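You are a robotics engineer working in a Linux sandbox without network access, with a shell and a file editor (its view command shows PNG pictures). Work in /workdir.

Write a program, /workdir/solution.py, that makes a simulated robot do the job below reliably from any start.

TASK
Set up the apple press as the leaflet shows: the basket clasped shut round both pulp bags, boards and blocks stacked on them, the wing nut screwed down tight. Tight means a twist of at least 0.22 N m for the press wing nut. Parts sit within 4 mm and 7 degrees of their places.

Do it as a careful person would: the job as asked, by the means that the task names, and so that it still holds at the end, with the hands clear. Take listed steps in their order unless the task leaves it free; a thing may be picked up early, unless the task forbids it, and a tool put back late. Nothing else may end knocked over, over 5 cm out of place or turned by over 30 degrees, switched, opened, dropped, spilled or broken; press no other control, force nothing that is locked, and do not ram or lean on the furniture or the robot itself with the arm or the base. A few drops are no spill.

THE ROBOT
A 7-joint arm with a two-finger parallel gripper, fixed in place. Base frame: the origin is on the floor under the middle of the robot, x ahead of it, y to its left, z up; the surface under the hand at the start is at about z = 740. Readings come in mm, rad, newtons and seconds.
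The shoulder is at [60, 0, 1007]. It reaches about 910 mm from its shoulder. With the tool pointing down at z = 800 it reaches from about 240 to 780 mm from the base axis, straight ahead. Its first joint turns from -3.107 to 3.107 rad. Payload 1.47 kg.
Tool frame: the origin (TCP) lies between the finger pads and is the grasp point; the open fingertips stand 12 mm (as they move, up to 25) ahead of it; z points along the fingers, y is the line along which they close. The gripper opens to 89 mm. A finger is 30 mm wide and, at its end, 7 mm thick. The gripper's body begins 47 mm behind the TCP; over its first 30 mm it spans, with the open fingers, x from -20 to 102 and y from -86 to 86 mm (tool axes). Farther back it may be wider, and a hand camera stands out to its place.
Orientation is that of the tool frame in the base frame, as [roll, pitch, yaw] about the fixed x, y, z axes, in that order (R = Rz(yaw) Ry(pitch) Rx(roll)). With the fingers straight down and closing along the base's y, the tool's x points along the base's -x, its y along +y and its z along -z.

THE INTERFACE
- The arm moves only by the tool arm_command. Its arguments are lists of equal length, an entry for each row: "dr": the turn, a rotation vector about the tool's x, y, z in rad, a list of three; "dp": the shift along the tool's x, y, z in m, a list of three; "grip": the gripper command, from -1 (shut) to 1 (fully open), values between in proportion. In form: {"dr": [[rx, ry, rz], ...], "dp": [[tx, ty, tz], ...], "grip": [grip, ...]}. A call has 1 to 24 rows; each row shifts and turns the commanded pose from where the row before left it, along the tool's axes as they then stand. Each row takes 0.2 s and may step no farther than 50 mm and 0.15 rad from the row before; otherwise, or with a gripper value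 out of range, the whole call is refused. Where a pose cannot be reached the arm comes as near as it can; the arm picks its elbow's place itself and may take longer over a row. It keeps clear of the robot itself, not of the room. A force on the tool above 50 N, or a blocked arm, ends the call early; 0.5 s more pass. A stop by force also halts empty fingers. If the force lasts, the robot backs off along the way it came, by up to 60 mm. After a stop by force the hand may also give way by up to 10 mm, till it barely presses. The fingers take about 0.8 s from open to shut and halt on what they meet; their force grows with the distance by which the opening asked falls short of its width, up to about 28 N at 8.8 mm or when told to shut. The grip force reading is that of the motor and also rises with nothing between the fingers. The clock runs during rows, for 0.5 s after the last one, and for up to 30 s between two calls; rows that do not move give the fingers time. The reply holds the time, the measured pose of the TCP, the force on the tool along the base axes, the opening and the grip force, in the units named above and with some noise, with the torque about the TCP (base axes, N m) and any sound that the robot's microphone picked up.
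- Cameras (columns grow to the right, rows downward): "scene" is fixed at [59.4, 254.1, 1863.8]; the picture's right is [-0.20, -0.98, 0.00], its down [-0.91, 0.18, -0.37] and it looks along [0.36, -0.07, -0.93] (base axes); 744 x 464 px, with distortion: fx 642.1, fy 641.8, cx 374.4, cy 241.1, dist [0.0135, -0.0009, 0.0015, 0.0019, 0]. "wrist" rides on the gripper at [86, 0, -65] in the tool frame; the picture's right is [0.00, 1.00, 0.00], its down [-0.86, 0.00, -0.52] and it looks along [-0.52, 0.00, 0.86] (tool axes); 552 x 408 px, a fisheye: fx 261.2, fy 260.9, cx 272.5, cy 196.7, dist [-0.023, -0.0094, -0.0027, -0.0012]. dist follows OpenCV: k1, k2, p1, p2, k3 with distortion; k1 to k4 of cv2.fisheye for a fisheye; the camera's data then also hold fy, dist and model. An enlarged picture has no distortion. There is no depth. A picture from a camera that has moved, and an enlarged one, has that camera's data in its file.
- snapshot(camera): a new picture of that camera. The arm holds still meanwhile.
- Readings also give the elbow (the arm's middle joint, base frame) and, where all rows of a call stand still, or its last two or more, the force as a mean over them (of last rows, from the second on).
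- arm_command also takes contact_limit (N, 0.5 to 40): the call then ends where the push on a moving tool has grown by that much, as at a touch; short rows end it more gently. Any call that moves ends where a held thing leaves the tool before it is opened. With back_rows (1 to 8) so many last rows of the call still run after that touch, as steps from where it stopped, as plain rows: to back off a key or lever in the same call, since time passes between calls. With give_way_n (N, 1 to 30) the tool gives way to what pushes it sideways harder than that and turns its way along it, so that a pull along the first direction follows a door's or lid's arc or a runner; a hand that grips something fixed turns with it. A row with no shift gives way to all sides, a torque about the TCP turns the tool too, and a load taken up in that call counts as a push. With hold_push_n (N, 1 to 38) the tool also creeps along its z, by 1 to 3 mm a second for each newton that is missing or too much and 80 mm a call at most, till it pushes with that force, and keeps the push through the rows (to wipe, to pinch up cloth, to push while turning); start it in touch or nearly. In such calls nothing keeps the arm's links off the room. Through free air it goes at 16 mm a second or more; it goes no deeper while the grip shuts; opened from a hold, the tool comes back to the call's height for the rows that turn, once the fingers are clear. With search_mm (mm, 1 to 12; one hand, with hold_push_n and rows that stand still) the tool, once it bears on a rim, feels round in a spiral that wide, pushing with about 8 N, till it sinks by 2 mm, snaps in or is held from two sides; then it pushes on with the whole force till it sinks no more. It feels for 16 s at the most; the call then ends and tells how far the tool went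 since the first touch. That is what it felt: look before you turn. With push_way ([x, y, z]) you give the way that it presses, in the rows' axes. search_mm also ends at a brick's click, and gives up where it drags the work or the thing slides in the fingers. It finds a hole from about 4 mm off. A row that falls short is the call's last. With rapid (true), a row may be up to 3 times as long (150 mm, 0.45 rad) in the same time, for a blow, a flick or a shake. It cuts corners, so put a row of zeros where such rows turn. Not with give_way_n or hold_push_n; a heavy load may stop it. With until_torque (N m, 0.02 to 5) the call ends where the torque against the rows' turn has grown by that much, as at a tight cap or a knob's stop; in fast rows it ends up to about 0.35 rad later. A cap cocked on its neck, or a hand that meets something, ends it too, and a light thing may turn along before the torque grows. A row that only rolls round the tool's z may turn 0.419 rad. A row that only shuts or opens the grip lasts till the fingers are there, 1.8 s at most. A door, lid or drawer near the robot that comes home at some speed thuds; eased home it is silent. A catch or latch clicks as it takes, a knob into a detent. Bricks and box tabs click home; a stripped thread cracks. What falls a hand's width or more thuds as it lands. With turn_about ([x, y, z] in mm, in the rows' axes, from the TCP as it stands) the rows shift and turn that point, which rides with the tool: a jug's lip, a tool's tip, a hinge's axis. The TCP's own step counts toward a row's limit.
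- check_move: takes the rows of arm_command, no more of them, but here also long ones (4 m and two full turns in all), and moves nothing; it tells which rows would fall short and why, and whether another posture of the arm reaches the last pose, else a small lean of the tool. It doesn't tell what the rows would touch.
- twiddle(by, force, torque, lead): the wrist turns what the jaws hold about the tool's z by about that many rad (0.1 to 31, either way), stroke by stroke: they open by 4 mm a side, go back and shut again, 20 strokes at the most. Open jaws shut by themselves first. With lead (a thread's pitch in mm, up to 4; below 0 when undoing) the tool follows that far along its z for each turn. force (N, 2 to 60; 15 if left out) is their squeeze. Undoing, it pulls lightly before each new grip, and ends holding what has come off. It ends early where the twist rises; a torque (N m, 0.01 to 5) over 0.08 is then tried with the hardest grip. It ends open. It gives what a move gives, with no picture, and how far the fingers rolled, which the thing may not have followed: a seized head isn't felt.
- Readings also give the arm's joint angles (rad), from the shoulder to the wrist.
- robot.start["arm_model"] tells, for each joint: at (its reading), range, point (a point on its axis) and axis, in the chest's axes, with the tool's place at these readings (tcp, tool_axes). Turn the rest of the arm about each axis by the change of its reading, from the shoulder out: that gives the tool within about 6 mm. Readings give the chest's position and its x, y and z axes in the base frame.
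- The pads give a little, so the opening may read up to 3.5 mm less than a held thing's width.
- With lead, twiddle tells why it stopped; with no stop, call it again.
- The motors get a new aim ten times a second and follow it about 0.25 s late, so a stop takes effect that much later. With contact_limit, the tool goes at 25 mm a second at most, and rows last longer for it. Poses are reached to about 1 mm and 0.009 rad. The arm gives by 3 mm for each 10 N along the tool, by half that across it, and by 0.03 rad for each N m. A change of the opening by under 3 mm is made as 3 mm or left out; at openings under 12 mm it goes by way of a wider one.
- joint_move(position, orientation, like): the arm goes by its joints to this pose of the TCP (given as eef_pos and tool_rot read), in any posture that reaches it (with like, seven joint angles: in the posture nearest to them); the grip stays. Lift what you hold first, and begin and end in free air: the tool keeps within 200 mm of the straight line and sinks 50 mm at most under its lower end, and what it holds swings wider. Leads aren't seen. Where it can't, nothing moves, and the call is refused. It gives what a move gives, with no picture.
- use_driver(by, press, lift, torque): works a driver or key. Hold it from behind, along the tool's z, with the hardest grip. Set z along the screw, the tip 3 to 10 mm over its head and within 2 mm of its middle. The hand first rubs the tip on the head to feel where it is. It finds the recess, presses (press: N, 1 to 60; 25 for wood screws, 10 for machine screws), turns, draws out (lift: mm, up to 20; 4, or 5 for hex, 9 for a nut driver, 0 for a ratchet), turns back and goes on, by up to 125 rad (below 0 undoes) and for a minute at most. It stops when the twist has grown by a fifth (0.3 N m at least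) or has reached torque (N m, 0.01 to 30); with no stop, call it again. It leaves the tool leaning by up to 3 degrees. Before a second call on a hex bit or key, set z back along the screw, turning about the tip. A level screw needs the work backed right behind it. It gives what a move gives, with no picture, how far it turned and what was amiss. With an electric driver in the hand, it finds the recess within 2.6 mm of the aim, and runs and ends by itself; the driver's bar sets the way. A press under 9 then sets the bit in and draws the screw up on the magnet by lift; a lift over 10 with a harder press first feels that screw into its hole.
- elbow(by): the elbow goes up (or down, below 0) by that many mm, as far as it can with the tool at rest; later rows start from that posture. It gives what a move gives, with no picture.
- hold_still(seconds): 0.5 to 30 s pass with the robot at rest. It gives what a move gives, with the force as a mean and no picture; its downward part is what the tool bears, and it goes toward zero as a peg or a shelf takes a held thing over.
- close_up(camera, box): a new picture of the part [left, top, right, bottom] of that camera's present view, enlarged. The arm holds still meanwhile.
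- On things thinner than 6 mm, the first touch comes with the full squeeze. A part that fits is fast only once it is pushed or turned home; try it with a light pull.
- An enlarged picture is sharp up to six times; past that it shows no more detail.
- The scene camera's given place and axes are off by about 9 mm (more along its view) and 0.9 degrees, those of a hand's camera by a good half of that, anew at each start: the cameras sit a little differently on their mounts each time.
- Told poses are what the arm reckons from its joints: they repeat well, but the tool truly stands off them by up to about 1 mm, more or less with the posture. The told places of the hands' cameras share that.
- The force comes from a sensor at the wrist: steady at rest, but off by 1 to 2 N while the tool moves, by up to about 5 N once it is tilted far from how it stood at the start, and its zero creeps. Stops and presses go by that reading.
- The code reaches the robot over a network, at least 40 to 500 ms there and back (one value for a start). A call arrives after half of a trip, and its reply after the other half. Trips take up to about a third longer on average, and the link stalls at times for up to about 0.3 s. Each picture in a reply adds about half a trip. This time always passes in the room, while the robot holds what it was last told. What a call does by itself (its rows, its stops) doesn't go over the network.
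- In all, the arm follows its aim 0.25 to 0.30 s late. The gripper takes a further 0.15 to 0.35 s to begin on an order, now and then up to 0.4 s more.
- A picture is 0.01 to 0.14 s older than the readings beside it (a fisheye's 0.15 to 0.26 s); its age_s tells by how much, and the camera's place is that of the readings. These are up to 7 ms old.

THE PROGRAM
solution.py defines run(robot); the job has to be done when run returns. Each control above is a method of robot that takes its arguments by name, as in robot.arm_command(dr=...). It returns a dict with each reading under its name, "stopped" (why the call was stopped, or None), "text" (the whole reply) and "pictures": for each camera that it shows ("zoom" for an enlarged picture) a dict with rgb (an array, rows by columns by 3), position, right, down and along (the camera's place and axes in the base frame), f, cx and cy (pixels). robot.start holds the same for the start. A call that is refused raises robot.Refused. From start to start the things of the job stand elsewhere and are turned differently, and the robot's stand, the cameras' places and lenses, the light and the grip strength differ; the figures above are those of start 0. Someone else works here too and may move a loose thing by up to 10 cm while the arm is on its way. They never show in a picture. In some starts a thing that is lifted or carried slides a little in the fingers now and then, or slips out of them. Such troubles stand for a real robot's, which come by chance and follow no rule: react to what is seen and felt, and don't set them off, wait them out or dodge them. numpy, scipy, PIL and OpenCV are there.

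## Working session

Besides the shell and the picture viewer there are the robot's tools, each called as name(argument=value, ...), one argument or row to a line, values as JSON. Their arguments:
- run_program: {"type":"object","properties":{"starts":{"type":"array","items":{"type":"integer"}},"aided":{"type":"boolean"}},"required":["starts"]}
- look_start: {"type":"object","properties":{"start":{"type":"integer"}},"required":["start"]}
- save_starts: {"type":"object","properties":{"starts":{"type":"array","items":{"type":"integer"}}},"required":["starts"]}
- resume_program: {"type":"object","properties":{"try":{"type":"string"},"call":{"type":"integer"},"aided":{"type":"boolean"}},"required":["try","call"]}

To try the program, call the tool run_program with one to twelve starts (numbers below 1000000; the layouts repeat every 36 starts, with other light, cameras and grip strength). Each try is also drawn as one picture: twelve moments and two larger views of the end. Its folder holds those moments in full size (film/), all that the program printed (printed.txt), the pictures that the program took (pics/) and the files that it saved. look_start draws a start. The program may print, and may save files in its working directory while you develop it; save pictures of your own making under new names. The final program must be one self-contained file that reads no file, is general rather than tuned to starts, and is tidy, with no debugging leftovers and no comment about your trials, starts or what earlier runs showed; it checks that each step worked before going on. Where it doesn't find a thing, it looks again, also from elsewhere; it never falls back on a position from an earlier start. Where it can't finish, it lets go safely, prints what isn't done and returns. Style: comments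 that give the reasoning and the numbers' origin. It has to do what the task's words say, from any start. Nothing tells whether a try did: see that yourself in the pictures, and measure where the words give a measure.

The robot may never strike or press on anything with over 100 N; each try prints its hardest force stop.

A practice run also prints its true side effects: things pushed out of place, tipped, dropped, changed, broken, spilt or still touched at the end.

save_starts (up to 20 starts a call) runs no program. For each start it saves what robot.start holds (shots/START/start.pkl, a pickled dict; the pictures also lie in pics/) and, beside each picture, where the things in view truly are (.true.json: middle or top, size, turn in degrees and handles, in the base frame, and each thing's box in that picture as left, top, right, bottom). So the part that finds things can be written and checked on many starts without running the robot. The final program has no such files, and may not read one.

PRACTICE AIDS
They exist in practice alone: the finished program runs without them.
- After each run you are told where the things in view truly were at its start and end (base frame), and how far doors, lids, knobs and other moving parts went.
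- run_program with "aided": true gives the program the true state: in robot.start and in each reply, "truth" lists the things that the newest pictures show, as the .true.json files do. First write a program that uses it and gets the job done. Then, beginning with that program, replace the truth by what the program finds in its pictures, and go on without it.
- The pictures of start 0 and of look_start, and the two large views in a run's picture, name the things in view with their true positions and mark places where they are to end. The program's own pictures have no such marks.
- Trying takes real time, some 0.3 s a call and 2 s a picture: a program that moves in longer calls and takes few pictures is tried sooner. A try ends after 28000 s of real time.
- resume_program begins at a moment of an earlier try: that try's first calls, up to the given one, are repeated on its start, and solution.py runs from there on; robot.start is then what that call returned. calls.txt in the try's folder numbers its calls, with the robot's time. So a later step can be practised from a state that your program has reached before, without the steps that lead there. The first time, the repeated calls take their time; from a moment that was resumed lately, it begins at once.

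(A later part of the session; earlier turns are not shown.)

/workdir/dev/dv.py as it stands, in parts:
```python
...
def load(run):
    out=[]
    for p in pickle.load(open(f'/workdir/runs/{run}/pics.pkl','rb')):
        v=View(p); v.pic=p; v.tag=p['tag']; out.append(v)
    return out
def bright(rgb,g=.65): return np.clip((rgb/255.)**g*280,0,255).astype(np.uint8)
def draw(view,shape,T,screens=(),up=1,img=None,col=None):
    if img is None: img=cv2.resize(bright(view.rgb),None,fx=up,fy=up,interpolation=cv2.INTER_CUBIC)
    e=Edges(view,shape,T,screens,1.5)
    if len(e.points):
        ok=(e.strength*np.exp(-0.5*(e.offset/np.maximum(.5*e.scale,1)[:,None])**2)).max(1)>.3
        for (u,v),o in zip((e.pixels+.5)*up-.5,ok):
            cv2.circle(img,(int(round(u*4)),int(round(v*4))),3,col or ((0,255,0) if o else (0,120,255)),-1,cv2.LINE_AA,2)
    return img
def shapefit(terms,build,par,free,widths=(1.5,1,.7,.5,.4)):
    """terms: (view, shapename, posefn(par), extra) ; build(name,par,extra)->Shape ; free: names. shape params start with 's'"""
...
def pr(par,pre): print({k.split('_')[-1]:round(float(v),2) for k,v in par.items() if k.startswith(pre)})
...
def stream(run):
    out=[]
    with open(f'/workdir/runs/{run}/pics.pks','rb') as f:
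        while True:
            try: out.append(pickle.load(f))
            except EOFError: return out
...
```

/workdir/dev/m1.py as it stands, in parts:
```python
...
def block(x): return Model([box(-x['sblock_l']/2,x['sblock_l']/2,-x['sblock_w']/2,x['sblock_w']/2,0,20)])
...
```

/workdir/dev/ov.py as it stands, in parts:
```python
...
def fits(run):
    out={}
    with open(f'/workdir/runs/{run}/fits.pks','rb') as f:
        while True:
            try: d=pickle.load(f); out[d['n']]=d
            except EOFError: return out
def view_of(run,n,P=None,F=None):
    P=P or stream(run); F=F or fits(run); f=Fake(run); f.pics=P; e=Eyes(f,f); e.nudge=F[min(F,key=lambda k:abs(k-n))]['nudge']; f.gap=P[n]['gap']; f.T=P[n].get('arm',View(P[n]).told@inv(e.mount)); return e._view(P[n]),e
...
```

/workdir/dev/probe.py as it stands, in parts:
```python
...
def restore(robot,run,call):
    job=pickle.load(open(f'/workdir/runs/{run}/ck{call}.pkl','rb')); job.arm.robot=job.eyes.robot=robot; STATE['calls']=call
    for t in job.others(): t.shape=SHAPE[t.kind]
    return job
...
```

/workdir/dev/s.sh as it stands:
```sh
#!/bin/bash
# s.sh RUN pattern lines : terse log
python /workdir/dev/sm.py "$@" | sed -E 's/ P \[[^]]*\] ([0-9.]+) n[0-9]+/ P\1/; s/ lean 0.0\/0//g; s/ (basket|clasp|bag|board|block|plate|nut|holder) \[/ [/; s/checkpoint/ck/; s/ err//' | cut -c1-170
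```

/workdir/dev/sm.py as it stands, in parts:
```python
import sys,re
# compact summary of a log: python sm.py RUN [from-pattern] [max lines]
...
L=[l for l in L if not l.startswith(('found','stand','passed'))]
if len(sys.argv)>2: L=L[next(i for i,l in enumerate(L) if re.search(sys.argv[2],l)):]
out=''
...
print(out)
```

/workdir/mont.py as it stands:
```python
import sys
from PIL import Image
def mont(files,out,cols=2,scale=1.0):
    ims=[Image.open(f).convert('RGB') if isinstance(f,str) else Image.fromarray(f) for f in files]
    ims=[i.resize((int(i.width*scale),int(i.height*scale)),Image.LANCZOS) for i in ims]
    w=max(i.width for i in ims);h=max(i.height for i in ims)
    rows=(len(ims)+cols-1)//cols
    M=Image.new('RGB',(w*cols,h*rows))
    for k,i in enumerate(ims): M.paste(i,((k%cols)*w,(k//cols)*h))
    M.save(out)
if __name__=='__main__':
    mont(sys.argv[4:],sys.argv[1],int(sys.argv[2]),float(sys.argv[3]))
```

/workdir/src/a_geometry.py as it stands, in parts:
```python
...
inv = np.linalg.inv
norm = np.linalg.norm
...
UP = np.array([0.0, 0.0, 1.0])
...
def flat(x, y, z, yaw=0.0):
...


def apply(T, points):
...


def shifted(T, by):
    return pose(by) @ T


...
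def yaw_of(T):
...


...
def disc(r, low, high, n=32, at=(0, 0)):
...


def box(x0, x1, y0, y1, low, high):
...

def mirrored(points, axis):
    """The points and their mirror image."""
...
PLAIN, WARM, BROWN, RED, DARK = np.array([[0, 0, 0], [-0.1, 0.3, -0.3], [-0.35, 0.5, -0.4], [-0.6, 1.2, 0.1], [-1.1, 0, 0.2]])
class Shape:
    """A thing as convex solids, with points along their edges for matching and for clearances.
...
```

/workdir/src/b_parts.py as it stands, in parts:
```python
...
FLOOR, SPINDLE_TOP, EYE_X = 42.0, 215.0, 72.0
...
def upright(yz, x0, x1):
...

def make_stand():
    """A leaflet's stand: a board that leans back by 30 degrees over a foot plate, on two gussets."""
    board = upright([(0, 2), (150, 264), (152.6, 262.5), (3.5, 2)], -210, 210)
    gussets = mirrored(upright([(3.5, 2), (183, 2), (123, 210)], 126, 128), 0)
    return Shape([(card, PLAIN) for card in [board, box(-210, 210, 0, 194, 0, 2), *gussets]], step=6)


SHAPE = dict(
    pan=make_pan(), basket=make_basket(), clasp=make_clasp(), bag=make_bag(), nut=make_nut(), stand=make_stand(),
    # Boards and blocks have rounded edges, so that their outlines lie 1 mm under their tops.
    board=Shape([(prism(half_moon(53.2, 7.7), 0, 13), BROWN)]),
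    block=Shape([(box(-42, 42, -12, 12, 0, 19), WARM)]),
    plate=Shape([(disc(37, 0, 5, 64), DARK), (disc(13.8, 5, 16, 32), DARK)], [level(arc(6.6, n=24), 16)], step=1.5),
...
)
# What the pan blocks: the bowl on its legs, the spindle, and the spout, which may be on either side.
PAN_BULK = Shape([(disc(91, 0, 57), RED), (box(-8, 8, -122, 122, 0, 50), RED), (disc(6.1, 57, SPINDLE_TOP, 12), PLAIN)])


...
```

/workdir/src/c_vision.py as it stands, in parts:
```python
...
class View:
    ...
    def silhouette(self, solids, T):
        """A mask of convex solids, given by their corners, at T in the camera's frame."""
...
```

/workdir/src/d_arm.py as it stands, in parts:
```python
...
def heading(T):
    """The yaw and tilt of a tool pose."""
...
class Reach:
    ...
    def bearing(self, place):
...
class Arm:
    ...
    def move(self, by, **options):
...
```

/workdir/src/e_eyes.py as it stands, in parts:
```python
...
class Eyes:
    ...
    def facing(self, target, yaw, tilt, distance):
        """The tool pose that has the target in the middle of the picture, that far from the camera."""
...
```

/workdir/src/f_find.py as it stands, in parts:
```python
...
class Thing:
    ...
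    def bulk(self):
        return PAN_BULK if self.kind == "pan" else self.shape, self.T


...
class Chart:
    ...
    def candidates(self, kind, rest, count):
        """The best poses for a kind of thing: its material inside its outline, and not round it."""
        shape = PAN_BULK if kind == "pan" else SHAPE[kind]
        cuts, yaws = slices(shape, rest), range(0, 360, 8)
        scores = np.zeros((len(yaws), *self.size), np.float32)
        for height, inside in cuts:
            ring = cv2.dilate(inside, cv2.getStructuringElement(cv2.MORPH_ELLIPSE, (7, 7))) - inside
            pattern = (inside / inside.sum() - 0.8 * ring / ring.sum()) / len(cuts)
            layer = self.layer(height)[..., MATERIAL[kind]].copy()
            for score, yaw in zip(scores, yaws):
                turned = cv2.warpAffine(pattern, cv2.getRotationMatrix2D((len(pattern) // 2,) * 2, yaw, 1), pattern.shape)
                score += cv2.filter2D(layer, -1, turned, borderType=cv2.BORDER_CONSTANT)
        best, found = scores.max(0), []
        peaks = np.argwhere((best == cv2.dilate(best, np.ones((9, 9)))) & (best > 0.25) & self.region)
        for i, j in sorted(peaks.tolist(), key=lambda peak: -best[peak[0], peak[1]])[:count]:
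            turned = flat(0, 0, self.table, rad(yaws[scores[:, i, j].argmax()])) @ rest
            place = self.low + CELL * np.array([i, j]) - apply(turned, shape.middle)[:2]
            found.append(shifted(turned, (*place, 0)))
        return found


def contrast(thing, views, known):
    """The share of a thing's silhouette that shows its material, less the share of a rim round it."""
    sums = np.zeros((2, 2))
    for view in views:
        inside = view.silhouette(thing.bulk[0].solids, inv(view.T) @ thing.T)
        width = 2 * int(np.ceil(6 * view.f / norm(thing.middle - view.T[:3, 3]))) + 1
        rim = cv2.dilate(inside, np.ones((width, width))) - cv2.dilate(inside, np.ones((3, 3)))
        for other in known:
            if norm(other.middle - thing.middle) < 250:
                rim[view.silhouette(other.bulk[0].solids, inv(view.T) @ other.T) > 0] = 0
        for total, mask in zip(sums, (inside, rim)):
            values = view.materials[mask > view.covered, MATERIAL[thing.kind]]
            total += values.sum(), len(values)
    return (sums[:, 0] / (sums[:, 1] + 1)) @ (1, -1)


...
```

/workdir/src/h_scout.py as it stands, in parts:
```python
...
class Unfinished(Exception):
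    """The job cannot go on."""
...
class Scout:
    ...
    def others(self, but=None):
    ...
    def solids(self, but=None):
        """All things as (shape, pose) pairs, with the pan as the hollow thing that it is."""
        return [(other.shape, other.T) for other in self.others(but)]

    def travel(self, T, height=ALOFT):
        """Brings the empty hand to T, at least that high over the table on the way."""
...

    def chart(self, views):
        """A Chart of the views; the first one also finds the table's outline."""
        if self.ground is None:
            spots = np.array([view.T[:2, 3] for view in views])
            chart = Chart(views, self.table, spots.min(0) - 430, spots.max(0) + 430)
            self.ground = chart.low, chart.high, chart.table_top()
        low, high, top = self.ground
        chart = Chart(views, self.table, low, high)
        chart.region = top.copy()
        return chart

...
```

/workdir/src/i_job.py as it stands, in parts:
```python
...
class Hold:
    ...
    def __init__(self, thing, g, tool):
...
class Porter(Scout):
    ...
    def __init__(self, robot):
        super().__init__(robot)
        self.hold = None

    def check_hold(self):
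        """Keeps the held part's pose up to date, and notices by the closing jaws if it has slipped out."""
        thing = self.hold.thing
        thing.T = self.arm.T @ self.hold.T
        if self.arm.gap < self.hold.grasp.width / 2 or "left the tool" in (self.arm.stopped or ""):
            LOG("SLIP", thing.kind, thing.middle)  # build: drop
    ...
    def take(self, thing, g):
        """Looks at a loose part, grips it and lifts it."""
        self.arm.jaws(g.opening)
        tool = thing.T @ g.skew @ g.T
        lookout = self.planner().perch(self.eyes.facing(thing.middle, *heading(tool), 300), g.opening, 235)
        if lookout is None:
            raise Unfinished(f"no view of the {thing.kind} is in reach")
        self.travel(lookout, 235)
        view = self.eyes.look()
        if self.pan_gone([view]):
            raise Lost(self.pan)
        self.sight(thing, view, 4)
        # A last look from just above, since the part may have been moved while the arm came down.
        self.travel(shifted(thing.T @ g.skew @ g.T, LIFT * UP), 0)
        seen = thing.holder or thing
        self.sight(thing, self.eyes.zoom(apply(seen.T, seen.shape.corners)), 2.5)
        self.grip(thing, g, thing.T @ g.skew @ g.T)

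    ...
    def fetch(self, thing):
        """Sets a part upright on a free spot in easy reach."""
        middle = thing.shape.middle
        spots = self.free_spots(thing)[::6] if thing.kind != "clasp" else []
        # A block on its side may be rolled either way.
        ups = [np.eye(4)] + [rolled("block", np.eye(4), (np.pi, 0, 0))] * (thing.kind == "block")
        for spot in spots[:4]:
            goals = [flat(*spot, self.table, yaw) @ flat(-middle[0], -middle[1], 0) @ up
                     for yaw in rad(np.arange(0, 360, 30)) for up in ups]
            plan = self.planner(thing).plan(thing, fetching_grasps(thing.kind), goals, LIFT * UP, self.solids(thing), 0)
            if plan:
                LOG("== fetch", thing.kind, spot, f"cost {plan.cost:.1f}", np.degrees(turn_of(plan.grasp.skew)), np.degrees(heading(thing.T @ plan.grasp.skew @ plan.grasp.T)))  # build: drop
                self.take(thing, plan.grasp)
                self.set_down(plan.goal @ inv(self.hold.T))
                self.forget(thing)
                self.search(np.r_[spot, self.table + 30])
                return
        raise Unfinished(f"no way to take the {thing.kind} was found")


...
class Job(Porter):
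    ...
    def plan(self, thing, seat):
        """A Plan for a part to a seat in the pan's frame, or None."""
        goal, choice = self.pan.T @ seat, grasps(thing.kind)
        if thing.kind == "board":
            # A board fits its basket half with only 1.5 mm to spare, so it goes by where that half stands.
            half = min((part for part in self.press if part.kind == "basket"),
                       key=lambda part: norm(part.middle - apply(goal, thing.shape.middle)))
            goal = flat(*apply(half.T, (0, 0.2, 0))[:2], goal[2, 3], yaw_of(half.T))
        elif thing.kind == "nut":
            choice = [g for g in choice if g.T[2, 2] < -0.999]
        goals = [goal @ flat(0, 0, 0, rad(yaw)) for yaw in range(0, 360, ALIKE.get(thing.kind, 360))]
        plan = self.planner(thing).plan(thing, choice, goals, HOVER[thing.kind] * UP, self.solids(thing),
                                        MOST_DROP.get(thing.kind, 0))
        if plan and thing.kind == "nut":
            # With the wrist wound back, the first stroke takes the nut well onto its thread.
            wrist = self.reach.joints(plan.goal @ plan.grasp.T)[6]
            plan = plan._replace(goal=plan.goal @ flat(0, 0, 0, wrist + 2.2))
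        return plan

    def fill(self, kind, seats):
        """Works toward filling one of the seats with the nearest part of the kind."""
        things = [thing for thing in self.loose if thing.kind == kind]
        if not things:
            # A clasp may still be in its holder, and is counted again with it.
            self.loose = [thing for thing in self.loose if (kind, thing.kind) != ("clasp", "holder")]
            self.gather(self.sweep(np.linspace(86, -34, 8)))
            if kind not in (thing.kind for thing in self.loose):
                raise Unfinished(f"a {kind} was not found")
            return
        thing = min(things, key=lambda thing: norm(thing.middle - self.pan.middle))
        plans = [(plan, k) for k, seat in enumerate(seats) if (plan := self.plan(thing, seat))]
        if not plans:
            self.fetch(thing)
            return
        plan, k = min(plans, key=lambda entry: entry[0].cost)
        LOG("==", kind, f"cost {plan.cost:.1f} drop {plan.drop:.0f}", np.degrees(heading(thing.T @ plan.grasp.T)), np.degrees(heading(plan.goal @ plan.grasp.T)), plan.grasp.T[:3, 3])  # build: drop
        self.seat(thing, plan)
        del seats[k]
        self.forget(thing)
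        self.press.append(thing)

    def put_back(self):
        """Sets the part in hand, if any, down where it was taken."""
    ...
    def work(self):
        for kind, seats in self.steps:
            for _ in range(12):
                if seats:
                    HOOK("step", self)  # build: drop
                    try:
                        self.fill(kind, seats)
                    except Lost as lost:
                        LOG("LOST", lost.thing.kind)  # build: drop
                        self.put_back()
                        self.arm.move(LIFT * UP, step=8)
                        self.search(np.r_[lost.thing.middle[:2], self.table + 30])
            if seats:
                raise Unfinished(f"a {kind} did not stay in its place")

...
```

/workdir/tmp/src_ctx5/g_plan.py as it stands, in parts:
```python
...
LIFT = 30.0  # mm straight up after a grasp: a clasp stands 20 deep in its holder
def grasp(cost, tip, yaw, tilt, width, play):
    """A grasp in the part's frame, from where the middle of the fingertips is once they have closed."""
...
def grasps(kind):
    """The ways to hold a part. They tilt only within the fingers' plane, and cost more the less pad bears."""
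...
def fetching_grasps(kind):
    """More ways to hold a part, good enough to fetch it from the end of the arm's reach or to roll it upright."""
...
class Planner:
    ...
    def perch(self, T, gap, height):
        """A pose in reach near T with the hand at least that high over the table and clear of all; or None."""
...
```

```bash
cd /workdir; export OMP_NUM_THREADS=1 OPENBLAS_NUM_THREADS=1; grep -n "stand" runs/024_start8/log.txt | head; dev/s.sh 024_start8 "checkpoint 280" 30; cat > dev/t16.py <<'E'
from dv import *
import i_job,probe,ov
from i_job import *
job=probe.restore(None,'024_start8',303)
for t in job.stands: print(t.T[:3,3],np.degrees(yaw_of(t.T)))
v,e=ov.view_of('024_start8',102)
im=cv2.resize(bright(v.rgb,.8),None,fx=2,fy=2)
for t in job.stands+job.loose: im=draw(v,t.shape,inv(v.T)@t.T,[],up=2,img=im)
print(v.T[:3,3])
mont([im],'/workdir/tmp/a.png',1)
E
cd dev; python t16.py
```

```text
31:  stand [ 874.  -161.2  740.4] 90 0.33 622
32:  stand [706.3 366.1 740.4] -90 0.33 556

ck 280 == block cost 1.3 drop 0 [-25.9 -8] [0.2 -8] [29.5 0 32.8] P0.39
sight [-1.6 -1.5 0] 0.93 0.69 #94 [1.8 -1.4 -0.1] y-0.1
sight [-0.3 -0.7 0] 0.93 0.48 #95 [1.5 -2.1 -0.1] y0.2
resting [-0.9 -0.4 0.3] [0 0.3 0.1] 0.31 #96 [0.7 -1.8 -0.1] y0.0 lean 0.1/0 P0.50
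held [0.5 -0.1 -0.7 0 0.2 -0] 0.93 n70 P0.42 #98 [2.3 -1 0.7] y-0.2 lean 0.5/0 pan [0.7 -1 -0.6] y0.1
held [0.1 0.1 -0.1 0 0.1 0.1] 0.85 n90 P0.44 #99 [2.4 -1.4 -0] y-0.3 lean 0.5/0 pan [1.3 -0.9 -0.2] y0.2
lowered [1.1 -0.5 1.2] drop 0.0 True P0.70
seated [-1 0.1 -0.2 0.4 -0.7 0.1] 0.75 n669 #101 [-0.3 -1 -0.7] y0.3 lean 0.8/0 pan [0.8 -1.1 0] y0.2
ck 303 == block cost 1.2 drop 2 [-31.5 -0] [0.2 -0] [-26 0 33] P0.25
sight [-1.5 -1.3 0] 0.30 0.30 #102 [1.5 -2.1 -0.1] y-0.8
LOST block P0.41
ck 314 == block cost 1.2 drop 2 [-31.8 -0] [0.2 -0] [-26 0 33] P0.27
[ 874.  -161.2  740.4] 89.98181731113817
[706.3 366.1 740.4] -89.54650821158721
[ 744.3 -184.7 1068.5]
```

View /workdir/tmp/a.png

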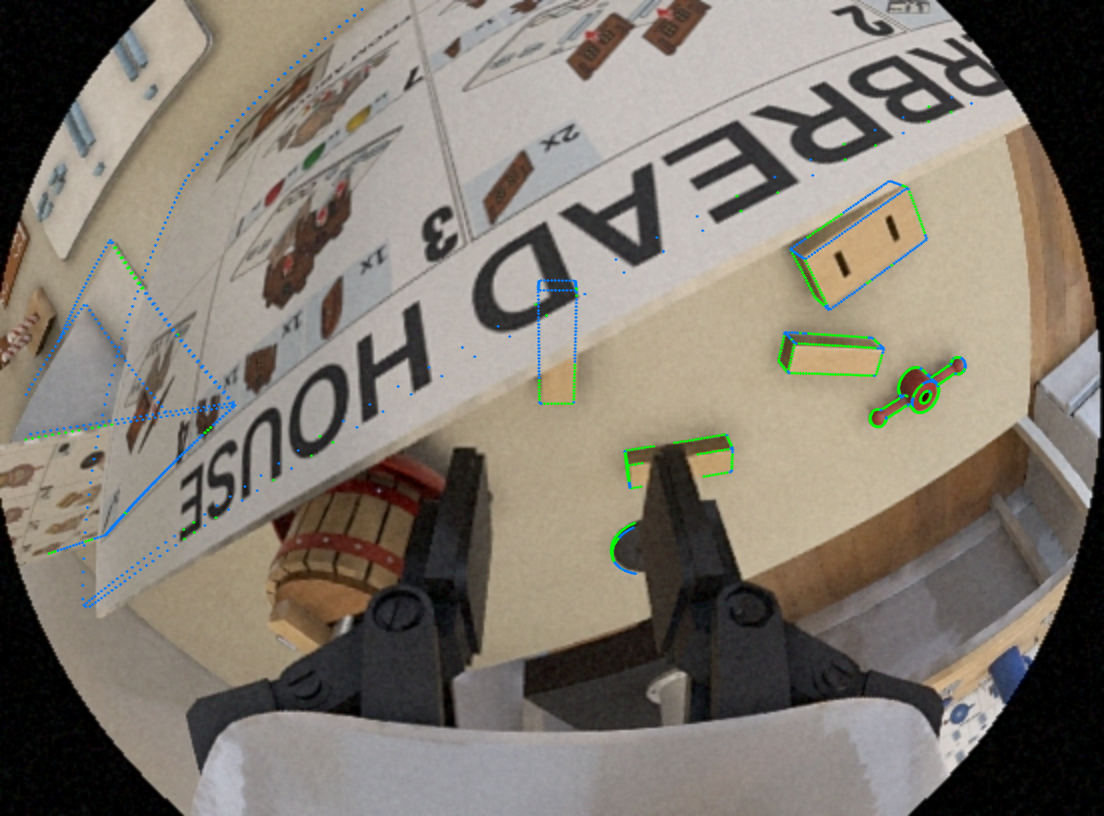

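```bash
cd /workdir; export OMP_NUM_THREADS=1 OPENBLAS_NUM_THREADS=1; cat dev/dv.py | head -60; cat dev/tr.py; python - <<'E'
import json,glob
for s in (0,2,8,15,18,23):
    f=glob.glob(f'/workdir/shots/{s}/pics/*scene.true.json')[0]
    d=json.load(open(f)); d=d['things'] if isinstance(d,dict) and 'things' in d else d
    print(s,[(t['name'],t.get('centre'),t.get('size'),t.get('yaw')) for t in d if 'leaf' in t['name'] or 'stand' in t['name'] or 'sheet' in t['name']])
print(sorted({t['name'] for t in d}))
E
```

```text
import sys; sys.path[:0]=['/workdir/src','/workdir/dev','/workdir']
import pickle, numpy as np, cv2, time
np.set_printoptions(suppress=True,linewidth=200,precision=2)
from f_find import *
from mont import mont
def load(run):
    out=[]
    for p in pickle.load(open(f'/workdir/runs/{run}/pics.pkl','rb')):
        v=View(p); v.pic=p; v.tag=p['tag']; out.append(v)
    return out
def bright(rgb,g=.65): return np.clip((rgb/255.)**g*280,0,255).astype(np.uint8)
def draw(view,shape,T,screens=(),up=1,img=None,col=None):
    if img is None: img=cv2.resize(bright(view.rgb),None,fx=up,fy=up,interpolation=cv2.INTER_CUBIC)
    e=Edges(view,shape,T,screens,1.5)
    if len(e.points):
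        ok=(e.strength*np.exp(-0.5*(e.offset/np.maximum(.5*e.scale,1)[:,None])**2)).max(1)>.3
        for (u,v),o in zip((e.pixels+.5)*up-.5,ok):
            cv2.circle(img,(int(round(u*4)),int(round(v*4))),3,col or ((0,255,0) if o else (0,120,255)),-1,cv2.LINE_AA,2)
    return img
def shapefit(terms,build,par,free,widths=(1.5,1,.7,.5,.4)):
    """terms: (view, shapename, posefn(par), extra) ; build(name,par,extra)->Shape ; free: names. shape params start with 's'"""
    from scipy.spatial import cKDTree
    par=dict(par)
    for width in widths:
        cache={}; Js=[];rs=[];ws=[]
        for v,name,pf,extra in terms:
            key=(name,extra)
            if key not in cache:
                m=build(name,par,extra); D={}
                for k in free:
                    if k.startswith('s'+name+'_'):
                        m2=build(name,{**par,k:par[k]+.01},extra)
                        F=lambda m:np.c_[m.points,10*np.abs(m.along),10*m.owner]
                        j=cKDTree(F(m2)).query(F(m))[1]; d=m2.points[j]-m.points; d-=(d*m2.along[j]).sum(1)[:,None]*m2.along[j]; d[norm(d,axis=1)>.06]=0; D[k]=d
                cache[key]=m,D,cKDTree(m.points)
            m,D,tree=cache[key]; T=pf(par); e=Edges(v,m,T,(),3*width)
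            if not len(e.points): continue
            i=tree.query(e.points)[1]; off,q=e.nearest(width); J=np.zeros((len(off),len(free)))
            for c,k in enumerate(free):
                if k in D: J[:,c]=((v.pixels(apply(T,e.points+D[k][i]))-e.pixels)*e.across).sum(1)*100
                elif k[0]!='s':
                    T2=pf({**par,k:par[k]+.01})
                    if not np.array_equal(T2,T): J[:,c]=e.shifts(T2)*100
            Js.append(J/e.scale[:,None]); rs.append(off/e.scale); ws.append(e.weight*q)
        J,r,w=map(np.concatenate,(Js,rs,ws)); d=np.zeros(len(free))
        for it in range(6):
            rr=r-J@d; W=w/(1+(rr/width)**2)**2; d=np.linalg.solve(J.T@(J*W[:,None])+.5*np.eye(len(d)),J.T@(W*r))
        for c,k in enumerate(free): par[k]+=d[c]
    print('median miss',np.median(np.abs(rr[w>.3])).round(3))
    return par
def pr(par,pre): print({k.split('_')[-1]:round(float(v),2) for k,v in par.items() if k.startswith(pre)})
def survey_of(s):
    par=pickle.load(open('/workdir/tmp/par.pkl','rb')); x=np.array([par[f'c{s}_{i}'] for i in range(6)])+[0,0,1.4,0,0,0]
    V=load(f'008_start{s}')
    for v in V: v.T=v.told@pose(x[:3],x[3:]*.005)
    return V,pickle.load(open(f'/workdir/runs/008_start{s}/truth.pkl','rb'))
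import a_geometry,e_eyes,f_find
e_eyes.KEEP=lambda *a:None
def stream(run):
    out=[]
import sys; sys.path[:0]=['/workdir/src','/workdir/dev','/workdir']
from g_plan import *
import json,pickle
KIND={'press pan':('pan',9),'basket half':('basket',-31),'steel clasp':('clasp',0),'apple pulp bag':('bag',-30),'half-moon board':('board',-30.5),'press block':('block',0),'thrust plate':('plate',0),'press wing nut':('nut',0)}
def parts_of(truth):
    out=[]
    for t in truth:
        if t['name'] in KIND:
            k,dy=KIND[t['name']]; out.append((k,flat(*t['centre'][:2],t['foot_top_z'][0],rad(t['yaw']))@flat(0,dy,0)))
    return out
def truth_of(s):
    out=[]
    for cam in('scene','wrist'):
        for t in json.load(open(f'/workdir/shots/{s}/pics/000_{cam}.true.json'))['things']:
            if not any(u['name']==t['name'] and u['centre']==t['centre'] for u in out): out.append(t)
    return out
def holder_of(parts):
    c=[T for k,T in parts if k=='clasp']
    if len(c)<2: return []
    m=(c[0][:3,3]+c[1][:3,3])/2; return [(SHAPE['holder'],flat(m[0],m[1],740,yaw_of(c[0])))]
def slots(kind):
    pi=np.pi
    return dict(basket=[[flat(0,0,42,a)] for a in(0,pi)],bag=[[flat(0,0,42,a)] for a in(0,pi)],board=[[flat(0,0,130,a)] for a in(0,pi)],
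      clasp=[[flat(x,0,99,a) for a in(0,pi)] for x in(72,-72)],
      block=[[flat(x,0,144,a) for a in(pi/2,-pi/2)] for x in(21,-21)],block2=[[flat(0,y,164,a) for a in(0,pi)] for y in(21,-21)],
      plate=[[flat(0,0,184,rad(a)) for a in range(0,360,45)]],nut=[[flat(0,0,215,rad(a)) for a in range(0,360,45)]])[kind]
0 []
2 [('leaflet', [801.0, 267.0, 873.0], [420.0, 193.0, 265.0], -89.0)]
8 []
15 []
18 []
23 []
['apple pulp bag', 'basket half', 'clasp holder', 'half-moon board', 'press block', 'press pan', 'press wing nut', 'steel clasp', 'thrust plate']
```

```bash
cd /workdir/dev; export OMP_NUM_THREADS=1 OPENBLAS_NUM_THREADS=1; cat > t16.py <<'E'
from dv import *
import i_job,probe,ov
from i_job import *
job=probe.restore(None,'024_start8',303)
P=stream('024_start8'); F=ov.fits('024_start8'); ims=[]
for n in (5,7,103,104):
    v,e=ov.view_of('024_start8',n,P,F)
    im=cv2.resize(bright(v.rgb,.8),None,fx=1.5,fy=1.5)
    for t in job.stands: im=draw(v,t.shape,inv(v.T)@t.T,[],up=1.5,img=im)
    print(v.T[:3,3]); ims.append(im)
mont(ims,'/workdir/tmp/a.png',2)
E
python t16.py
```

```text
[ 532.5 -214.7 1210. ]
[ 572.2   86.3 1210.4]
[ 647.  -290.9 1099.7]
[ 744.4 -131.6 1113.7]
```

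View /workdir/tmp/a.png

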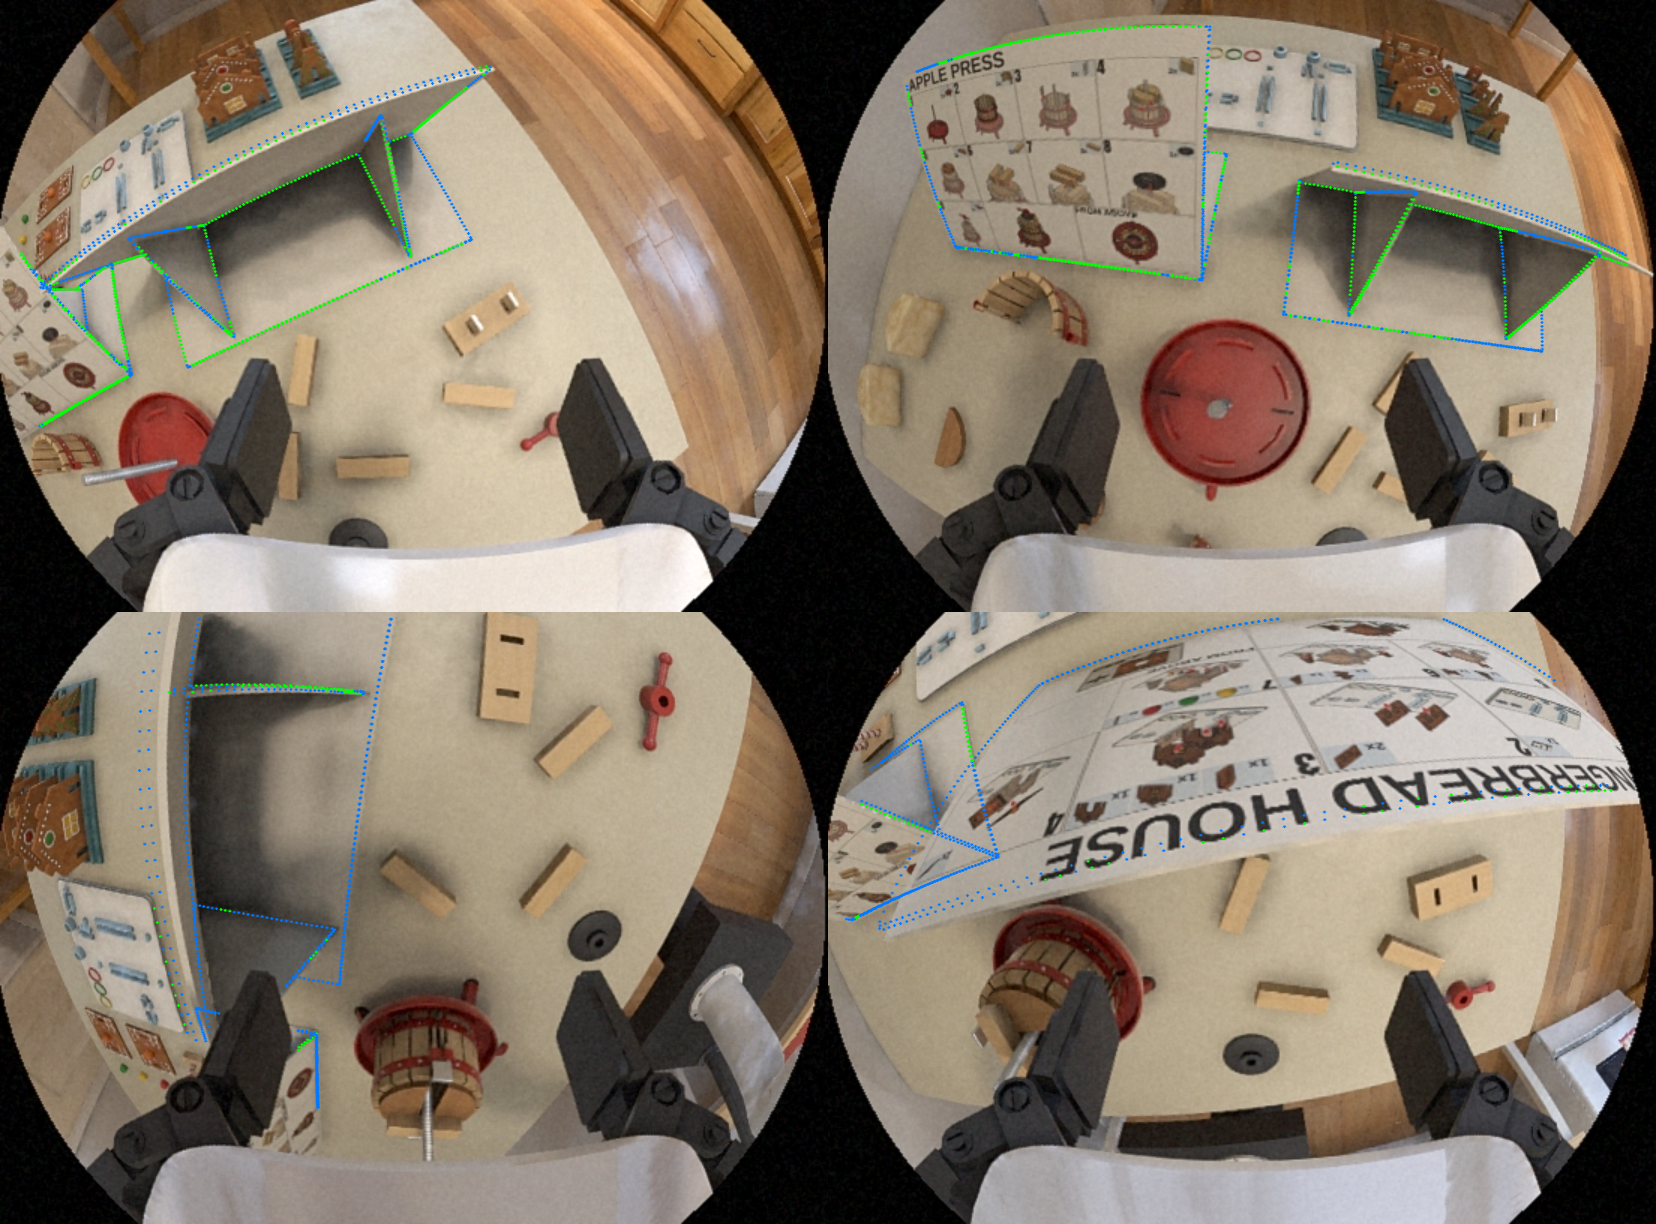

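```bash
cd /workdir/dev; export OMP_NUM_THREADS=1 OPENBLAS_NUM_THREADS=1; cat > t17.py <<'E'
from dv import *
import i_job,probe,ov
from i_job import *
job=probe.restore(None,'024_start8',303)
P=stream('024_start8'); F=ov.fits('024_start8'); ims=[]
V=[ov.view_of('024_start8',n,P,F)[0] for n in (4,5,6,7,8,9,10,102,103,104,105)]
def build(name,p,extra):
    g=lambda k:p['sst_'+k]
    board=upright([(g('y0'),g('z0')),(g('ty'),g('tz')),(g('ty')+g('t')*.866,g('tz')-g('t')*.5),(g('y0')+g('t')*.866,g('z0')-g('t')*.5)],-g('w'),g('w'))
    gus=mirrored(upright([(3.5,2),(g('gy'),2),(g('gty'),g('gtz'))],g('gx')-1,g('gx')+1),0)
    return Shape([(c,PLAIN) for c in [board,box(-210,210,0,g('fy'),0,2),*gus]],step=6)
par={'sst_'+k:v for k,v in dict(y0=0,z0=3,ty=156,tz=264,t=3,w=210,gy=183,gty=123,gtz=210,gx=127,fy=194).items()}
for k in (0,1):
    for a in 'xya': par[f'p{k}{a}']=0
pf=lambda k,p: job.stands[k].T@flat(p[f'p{k}x'],p[f'p{k}y'],0,p[f'p{k}a']/200)
terms=[(v,'st',lambda p,v=v,k=k:inv(v.T)@pf(k,p),0) for v in V for k in (0,1)]
par=shapefit(terms,build,par,[k for k in par if k!='sst_y0'],widths=(4,3,2,1.5,1,1))
pr(par,'sst'); pr(par,'p')
for v in (V[1],V[3],V[8],V[7]):
    im=cv2.resize(bright(v.rgb,.8),None,fx=1.5,fy=1.5)
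    for k in (0,1): im=draw(v,build(0,par,0),inv(v.T)@pf(k,par),[],up=1.5,img=im)
    ims.append(im)
mont(ims,'/workdir/tmp/a.png',2)
E
python t17.py
```

```text
median miss 0.578
{'y0': 0.0, 'z0': 5.77, 'ty': 152.01, 'tz': 264.92, 't': -0.53, 'w': 211.99, 'gy': 178.01, 'gty': 117.35, 'gtz': 211.62, 'gx': 127.17, 'fy': 186.1}
{'p0x': 1.98, 'p0y': 6.75, 'p0a': 0.73, 'p1x': 0.1, 'p1y': -1.44, 'p1a': 0.93}
```

View /workdir/tmp/a.png

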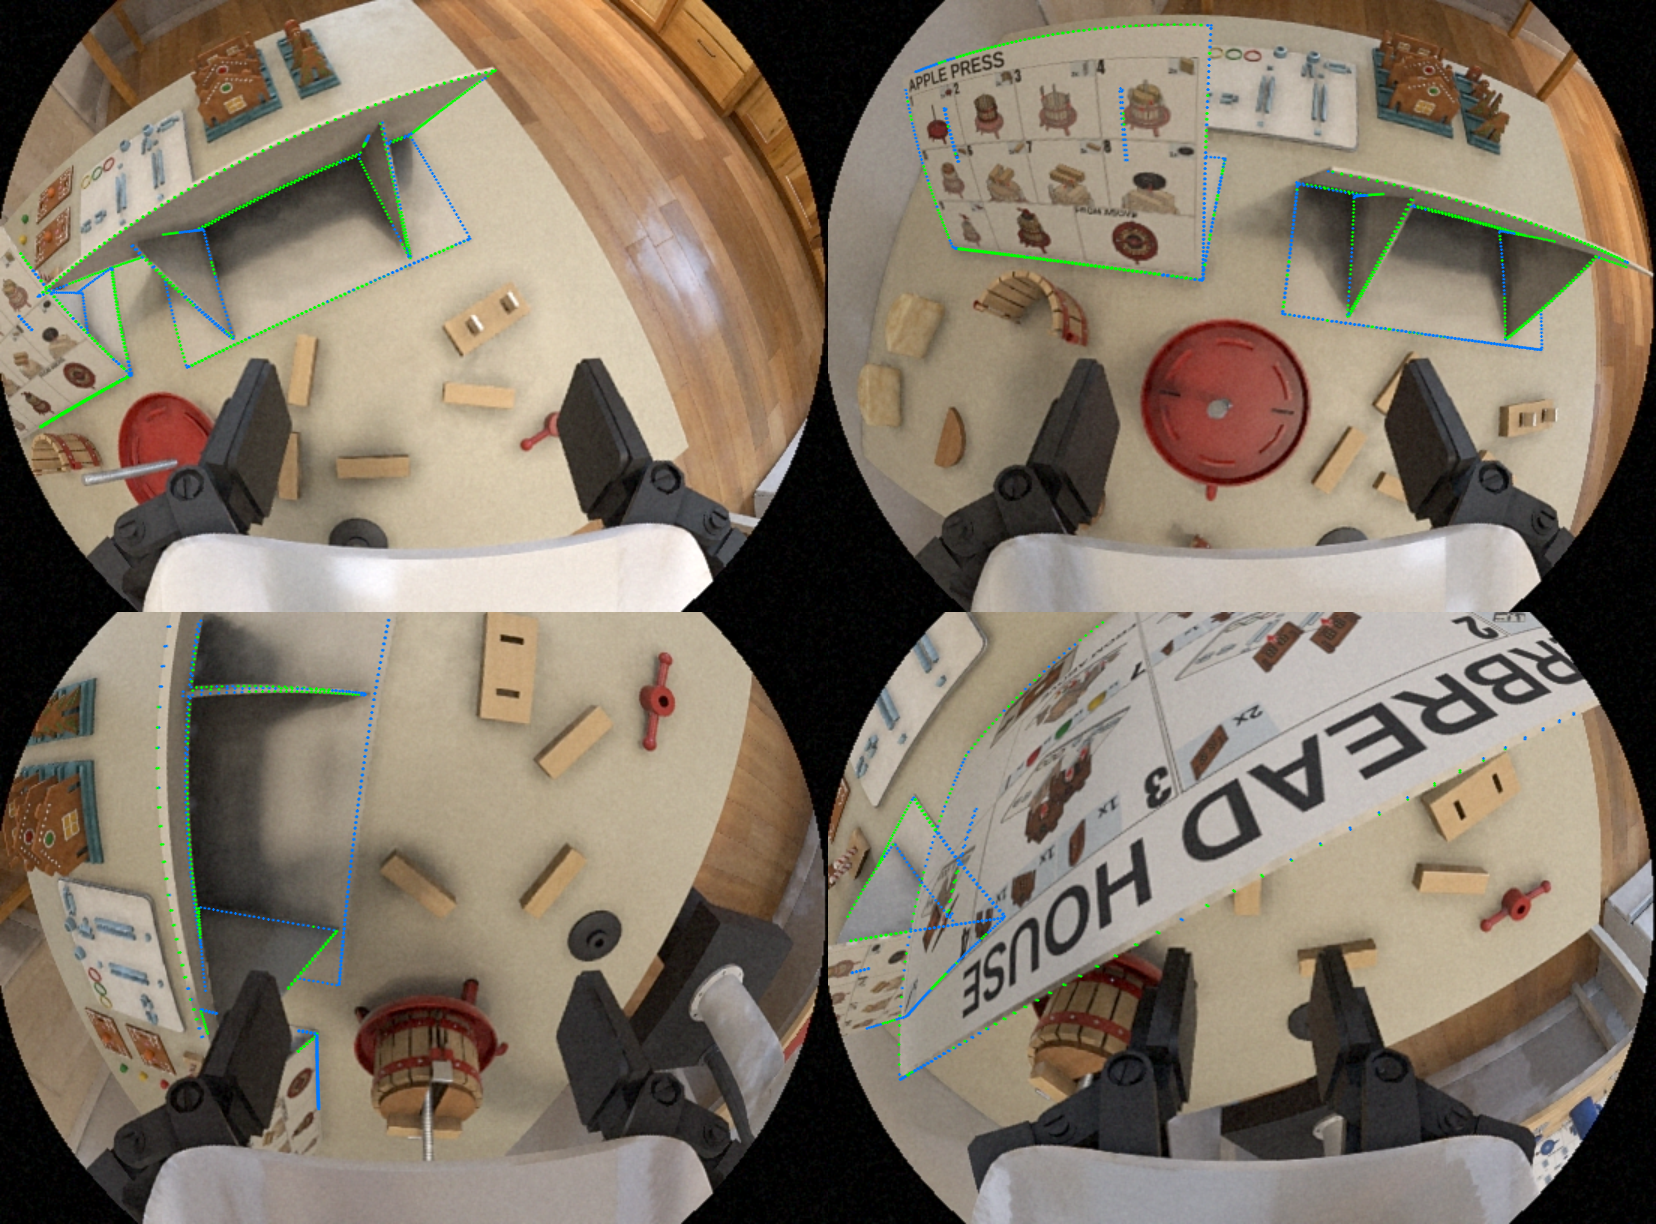

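```bash
cd /workdir; cp -r src tmp/src_ctx6; python - <<'E'
import re
def sub(f,a,b,n=1):
    s=open(f).read(); assert s.count(a)>=1,(f,a); assert n==0 or s.count(a)==n,(f,a,s.count(a)); open(f,'w').write(s.replace(a,b))
sub('src/b_parts.py','''def make_stand():
    """A leaflet's stand: a board that leans back by 30 degrees over a foot plate, on two gussets."""
    board = upright([(0, 2), (150, 264), (152.6, 262.5), (3.5, 2)], -210, 210)
    gussets = mirrored(upright([(3.5, 2), (183, 2), (123, 210)], 126, 128), 0)
    return Shape([(card, PLAIN) for card in [board, box(-210, 210, 0, 194, 0, 2), *gussets]], step=6)
''','''def make_stand(pad=0.0):
    """A leaflet's stand: a board that leans back by 30 degrees over a foot plate, on two gussets."""
    board = upright([(-pad / 2, 2), (151 - pad, 264 + pad / 2), (154 + pad, 262.5 + pad / 2), (3.5 + pad, 2)],
                    -210 - pad, 210 + pad)
    gussets = mirrored(upright([(3.5, 2), (183, 2), (123 + pad, 210)], 126 - pad / 2, 128 + pad / 2), 0)
    return Shape([(card, PLAIN) for card in [board, box(-210, 210, 0, 193, 0, 2), *gussets]], step=6)
''')
sub('src/b_parts.py','''# What the pan blocks: the bowl on its legs, the spindle, and the spout, which may be on either side.
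PAN_BULK = Shape([(disc(91, 0, 57), RED), (box(-8, 8, -122, 122, 0, 50), RED), (disc(6.1, 57, SPINDLE_TOP, 12), PLAIN)])
''','''# What things block. For the pan it is the bowl on its legs, the spindle, and the spout, which may be on
# either side. The stands are measured from afar, and their tops only to 10 mm.
BULK = SHAPE | dict(
    pan=Shape([(disc(91, 0, 57), RED), (box(-8, 8, -122, 122, 0, 50), RED), (disc(6.1, 57, SPINDLE_TOP, 12), PLAIN)]),
    stand=make_stand(pad=12))
''')
sub('src/f_find.py','''        return PAN_BULK if self.kind == "pan" else self.shape, self.T
''','''        return BULK[self.kind], self.T

    def hides(self, eye, other):
        """The share of another thing that lies behind this one, seen from eye."""
        back = inv(self.T)
        return BULK[self.kind].hides(apply(back, eye), apply(back @ other.T, other.shape.probes[::5])).mean()
''')
sub('src/f_find.py','''        shape = PAN_BULK if kind == "pan" else SHAPE[kind]
''','''        shape = BULK[kind]
''')
sub('src/f_find.py','''            if norm(other.middle - thing.middle) < 250:
                rim[view.silhouette(other.bulk[0].solids, inv(view.T) @ other.T) > 0] = 0
''','''            if norm(other.middle - thing.middle) < 180 + other.shape.radius:
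                covered = view.silhouette(other.bulk[0].solids, inv(view.T) @ other.T) > 0
                rim[covered] = 0
                if other.kind == "stand" and other.hides(view.T[:3, 3], thing):
                    inside[covered] = 0
''')
sub('src/h_scout.py','''        return [(other.shape, other.T) for other in self.others(but)]
''','''        return [(other.shape, other.T) if other is self.pan else other.bulk for other in self.others(but)]
''')
sub('src/h_scout.py','''    def chart(self, views):
''','''    def lookout(self, thing, yaw, tilt):
        """A pose 300 mm from a loose part, with that heading unless a stand or the press would hide it from there."""
        planner, options = self.planner(), []
        for turned, tilted in itertools.product((yaw, self.reach.bearing(thing.middle)), (tilt, 0.3, 0.55, 0.8)):
            T = planner.perch(self.eyes.facing(thing.middle, turned, tilted, 300), self.arm.gap, 235)
            if T is not None:
                hidden = sum(other.hides((T @ self.eyes.mount)[:3, 3], thing) for other in self.stands + self.press)
                options.append((round(hidden, 1), T))
        if not options:
            raise Unfinished(f"no view of the {thing.kind} is in reach")
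        return min(options, key=lambda option: option[0])[1]

    def chart(self, views):
''')
sub('src/i_job.py','''        tool = thing.T @ g.skew @ g.T
        lookout = self.planner().perch(self.eyes.facing(thing.middle, *heading(tool), 300), g.opening, 235)
        if lookout is None:
            raise Unfinished(f"no view of the {thing.kind} is in reach")
        self.travel(lookout, 235)
''','''        seen = thing.holder or thing
        self.travel(self.lookout(seen, *heading(thing.T @ g.skew @ g.T)), 235)
''')
sub('src/i_job.py','''        self.travel(shifted(thing.T @ g.skew @ g.T, LIFT * UP), 0)
        seen = thing.holder or thing
''','''        self.travel(shifted(thing.T @ g.skew @ g.T, LIFT * UP), 0)
''')
E
grep -n PAN_BULK -r src dev/*.py | head; cat dev/fj.py | head -50
```

```text
dev/job0.py:9:    loose=[(k,T) for k,T in parts if k!='pan']; fixed=[(SHAPE['pan'],pan)]; extra=holder_of(parts)+[(PAN_BULK,pan)]
dev/t2.py:7:    parts=parts_of(tr); pan=[T for k,T in parts if k=='pan'][0]; loose=[Thing(k,T) for k,T in parts if k!='pan']; extra=holder_of(parts)+[(PAN_BULK,pan)]; fixed=[(SHAPE['pan'],pan)]; txt=[]; t0=time.time()
from tr import *
import i_job; from i_job import *
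import time
for m in list(sys.modules.values()):
    if getattr(m,'__file__',None) and '/workdir/src' in m.__file__: m.LOG=lambda *a:None
def fake_job(s):
    """a Job with the true layout, no robot"""
    st=pickle.load(open(f'/workdir/shots/{s}/start.pkl','rb')); tr=truth_of(s); parts=parts_of(tr)
    j=Job.__new__(Job); j.reach=Reach(st); j.table=740.; j.hold=None
    j.press=[Thing(k,T) for k,T in parts if k=='pan']; j.loose=[Thing(k,T) for k,T in parts if k!='pan']+[Thing('holder',T) for _,T in holder_of(parts)]
    j.stands=[Thing('stand',flat(*t['centre'][:2],740,rad(t['yaw']))@flat(0,-97,0)) for t in tr if t['name']=='leaflet']
    g=np.indices((400,560)).reshape(2,-1).T*CELL+(0,-700); j.ground=(np.array([0,-700.]),None,((g[:,0]>300)&(g[:,0]<900)).reshape(400,560))
    return jgrep: src/__pycache__/b_parts.cpython-313.pyc: binary file matches
grep: src/__pycache__/f_find.cpython-313.pyc: binary file matches
```

```bash
cd /workdir; python - <<'E'
def sub(f,a,b,n=1):
    s=open(f).read(); assert s.count(a)==n,(f,a,s.count(a)); open(f,'w').write(s.replace(a,b))
sub('src/i_job.py','''        super().__init__(robot)
        self.hold = None
''','''        super().__init__(robot)
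        self.hold, self.mishaps = None, 0

    def varied(self, choice):
        """The grasps, with their costs shuffled after mishaps in a row, so that a bad one is not tried for ever."""
        shuffle = np.random.default_rng(self.mishaps).uniform(0, max(0, self.mishaps - 1), len(choice))
        return [g._replace(cost=g.cost + extra) for g, extra in zip(choice, shuffle)]
''')
sub('src/i_job.py','''plan(thing, fetching_grasps(thing.kind), goals, LIFT * UP, self.solids(thing), 0)''','''plan(thing, choice, goals, LIFT * UP, self.solids(thing), 0)''')
sub('src/i_job.py','''        middle = thing.shape.middle
        spots =''','''        middle, choice = thing.shape.middle, self.varied(fetching_grasps(thing.kind))
        spots =''')
sub('src/i_job.py','''self.pan.T @ seat, grasps(thing.kind)''','''self.pan.T @ seat, self.varied(grasps(thing.kind))''')
sub('src/i_job.py','''        self.press.append(thing)
''','''        self.press.append(thing)
        self.mishaps = 0
''')
sub('src/i_job.py','''                        self.put_back()
                        self.arm.move(LIFT''','''                        self.mishaps += 1
                        self.put_back()
                        self.arm.move(LIFT''')
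E
cat > dev/t18.py <<'E'
from dv import *
import i_job,probe,ov
from i_job import *
for m in list(sys.modules.values()):
    if getattr(m,'__file__',None) and '/workdir/src' in m.__file__: m.LOG=lambda *a:None
job=probe.restore(None,'024_start8',303); job.mishaps=0
for t in job.loose:
    if t.kind=='block':
        for seat in job.steps[4][1]:
            p=job.plan(t,seat); h=heading(t.T@p.grasp.T); T=job.lookout(t,*h); print(t.middle,p.cost,np.degrees(h),np.degrees(heading(T)),(T@job.eyes.mount)[:3,3])
E
cd dev; OMP_NUM_THREADS=1 python t18.py
```

```text
[ 498.1 -286.6  749.9] 1.2091666666666665 [57.8  0. ] [57.8  0. ] [ 580.7 -155.1 1065.5]
[ 473.2 -139.2  749.9] 1.2091666666666665 [-111.4   -0. ] [-111.4   -0. ] [ 416.6 -283.7 1065.5]
[ 612.  -108.8  749.9] 1.2091666666666665 [-31.5  -0. ] [-31.5  17.2] [ 673.7 -146.6 1090.5]
```

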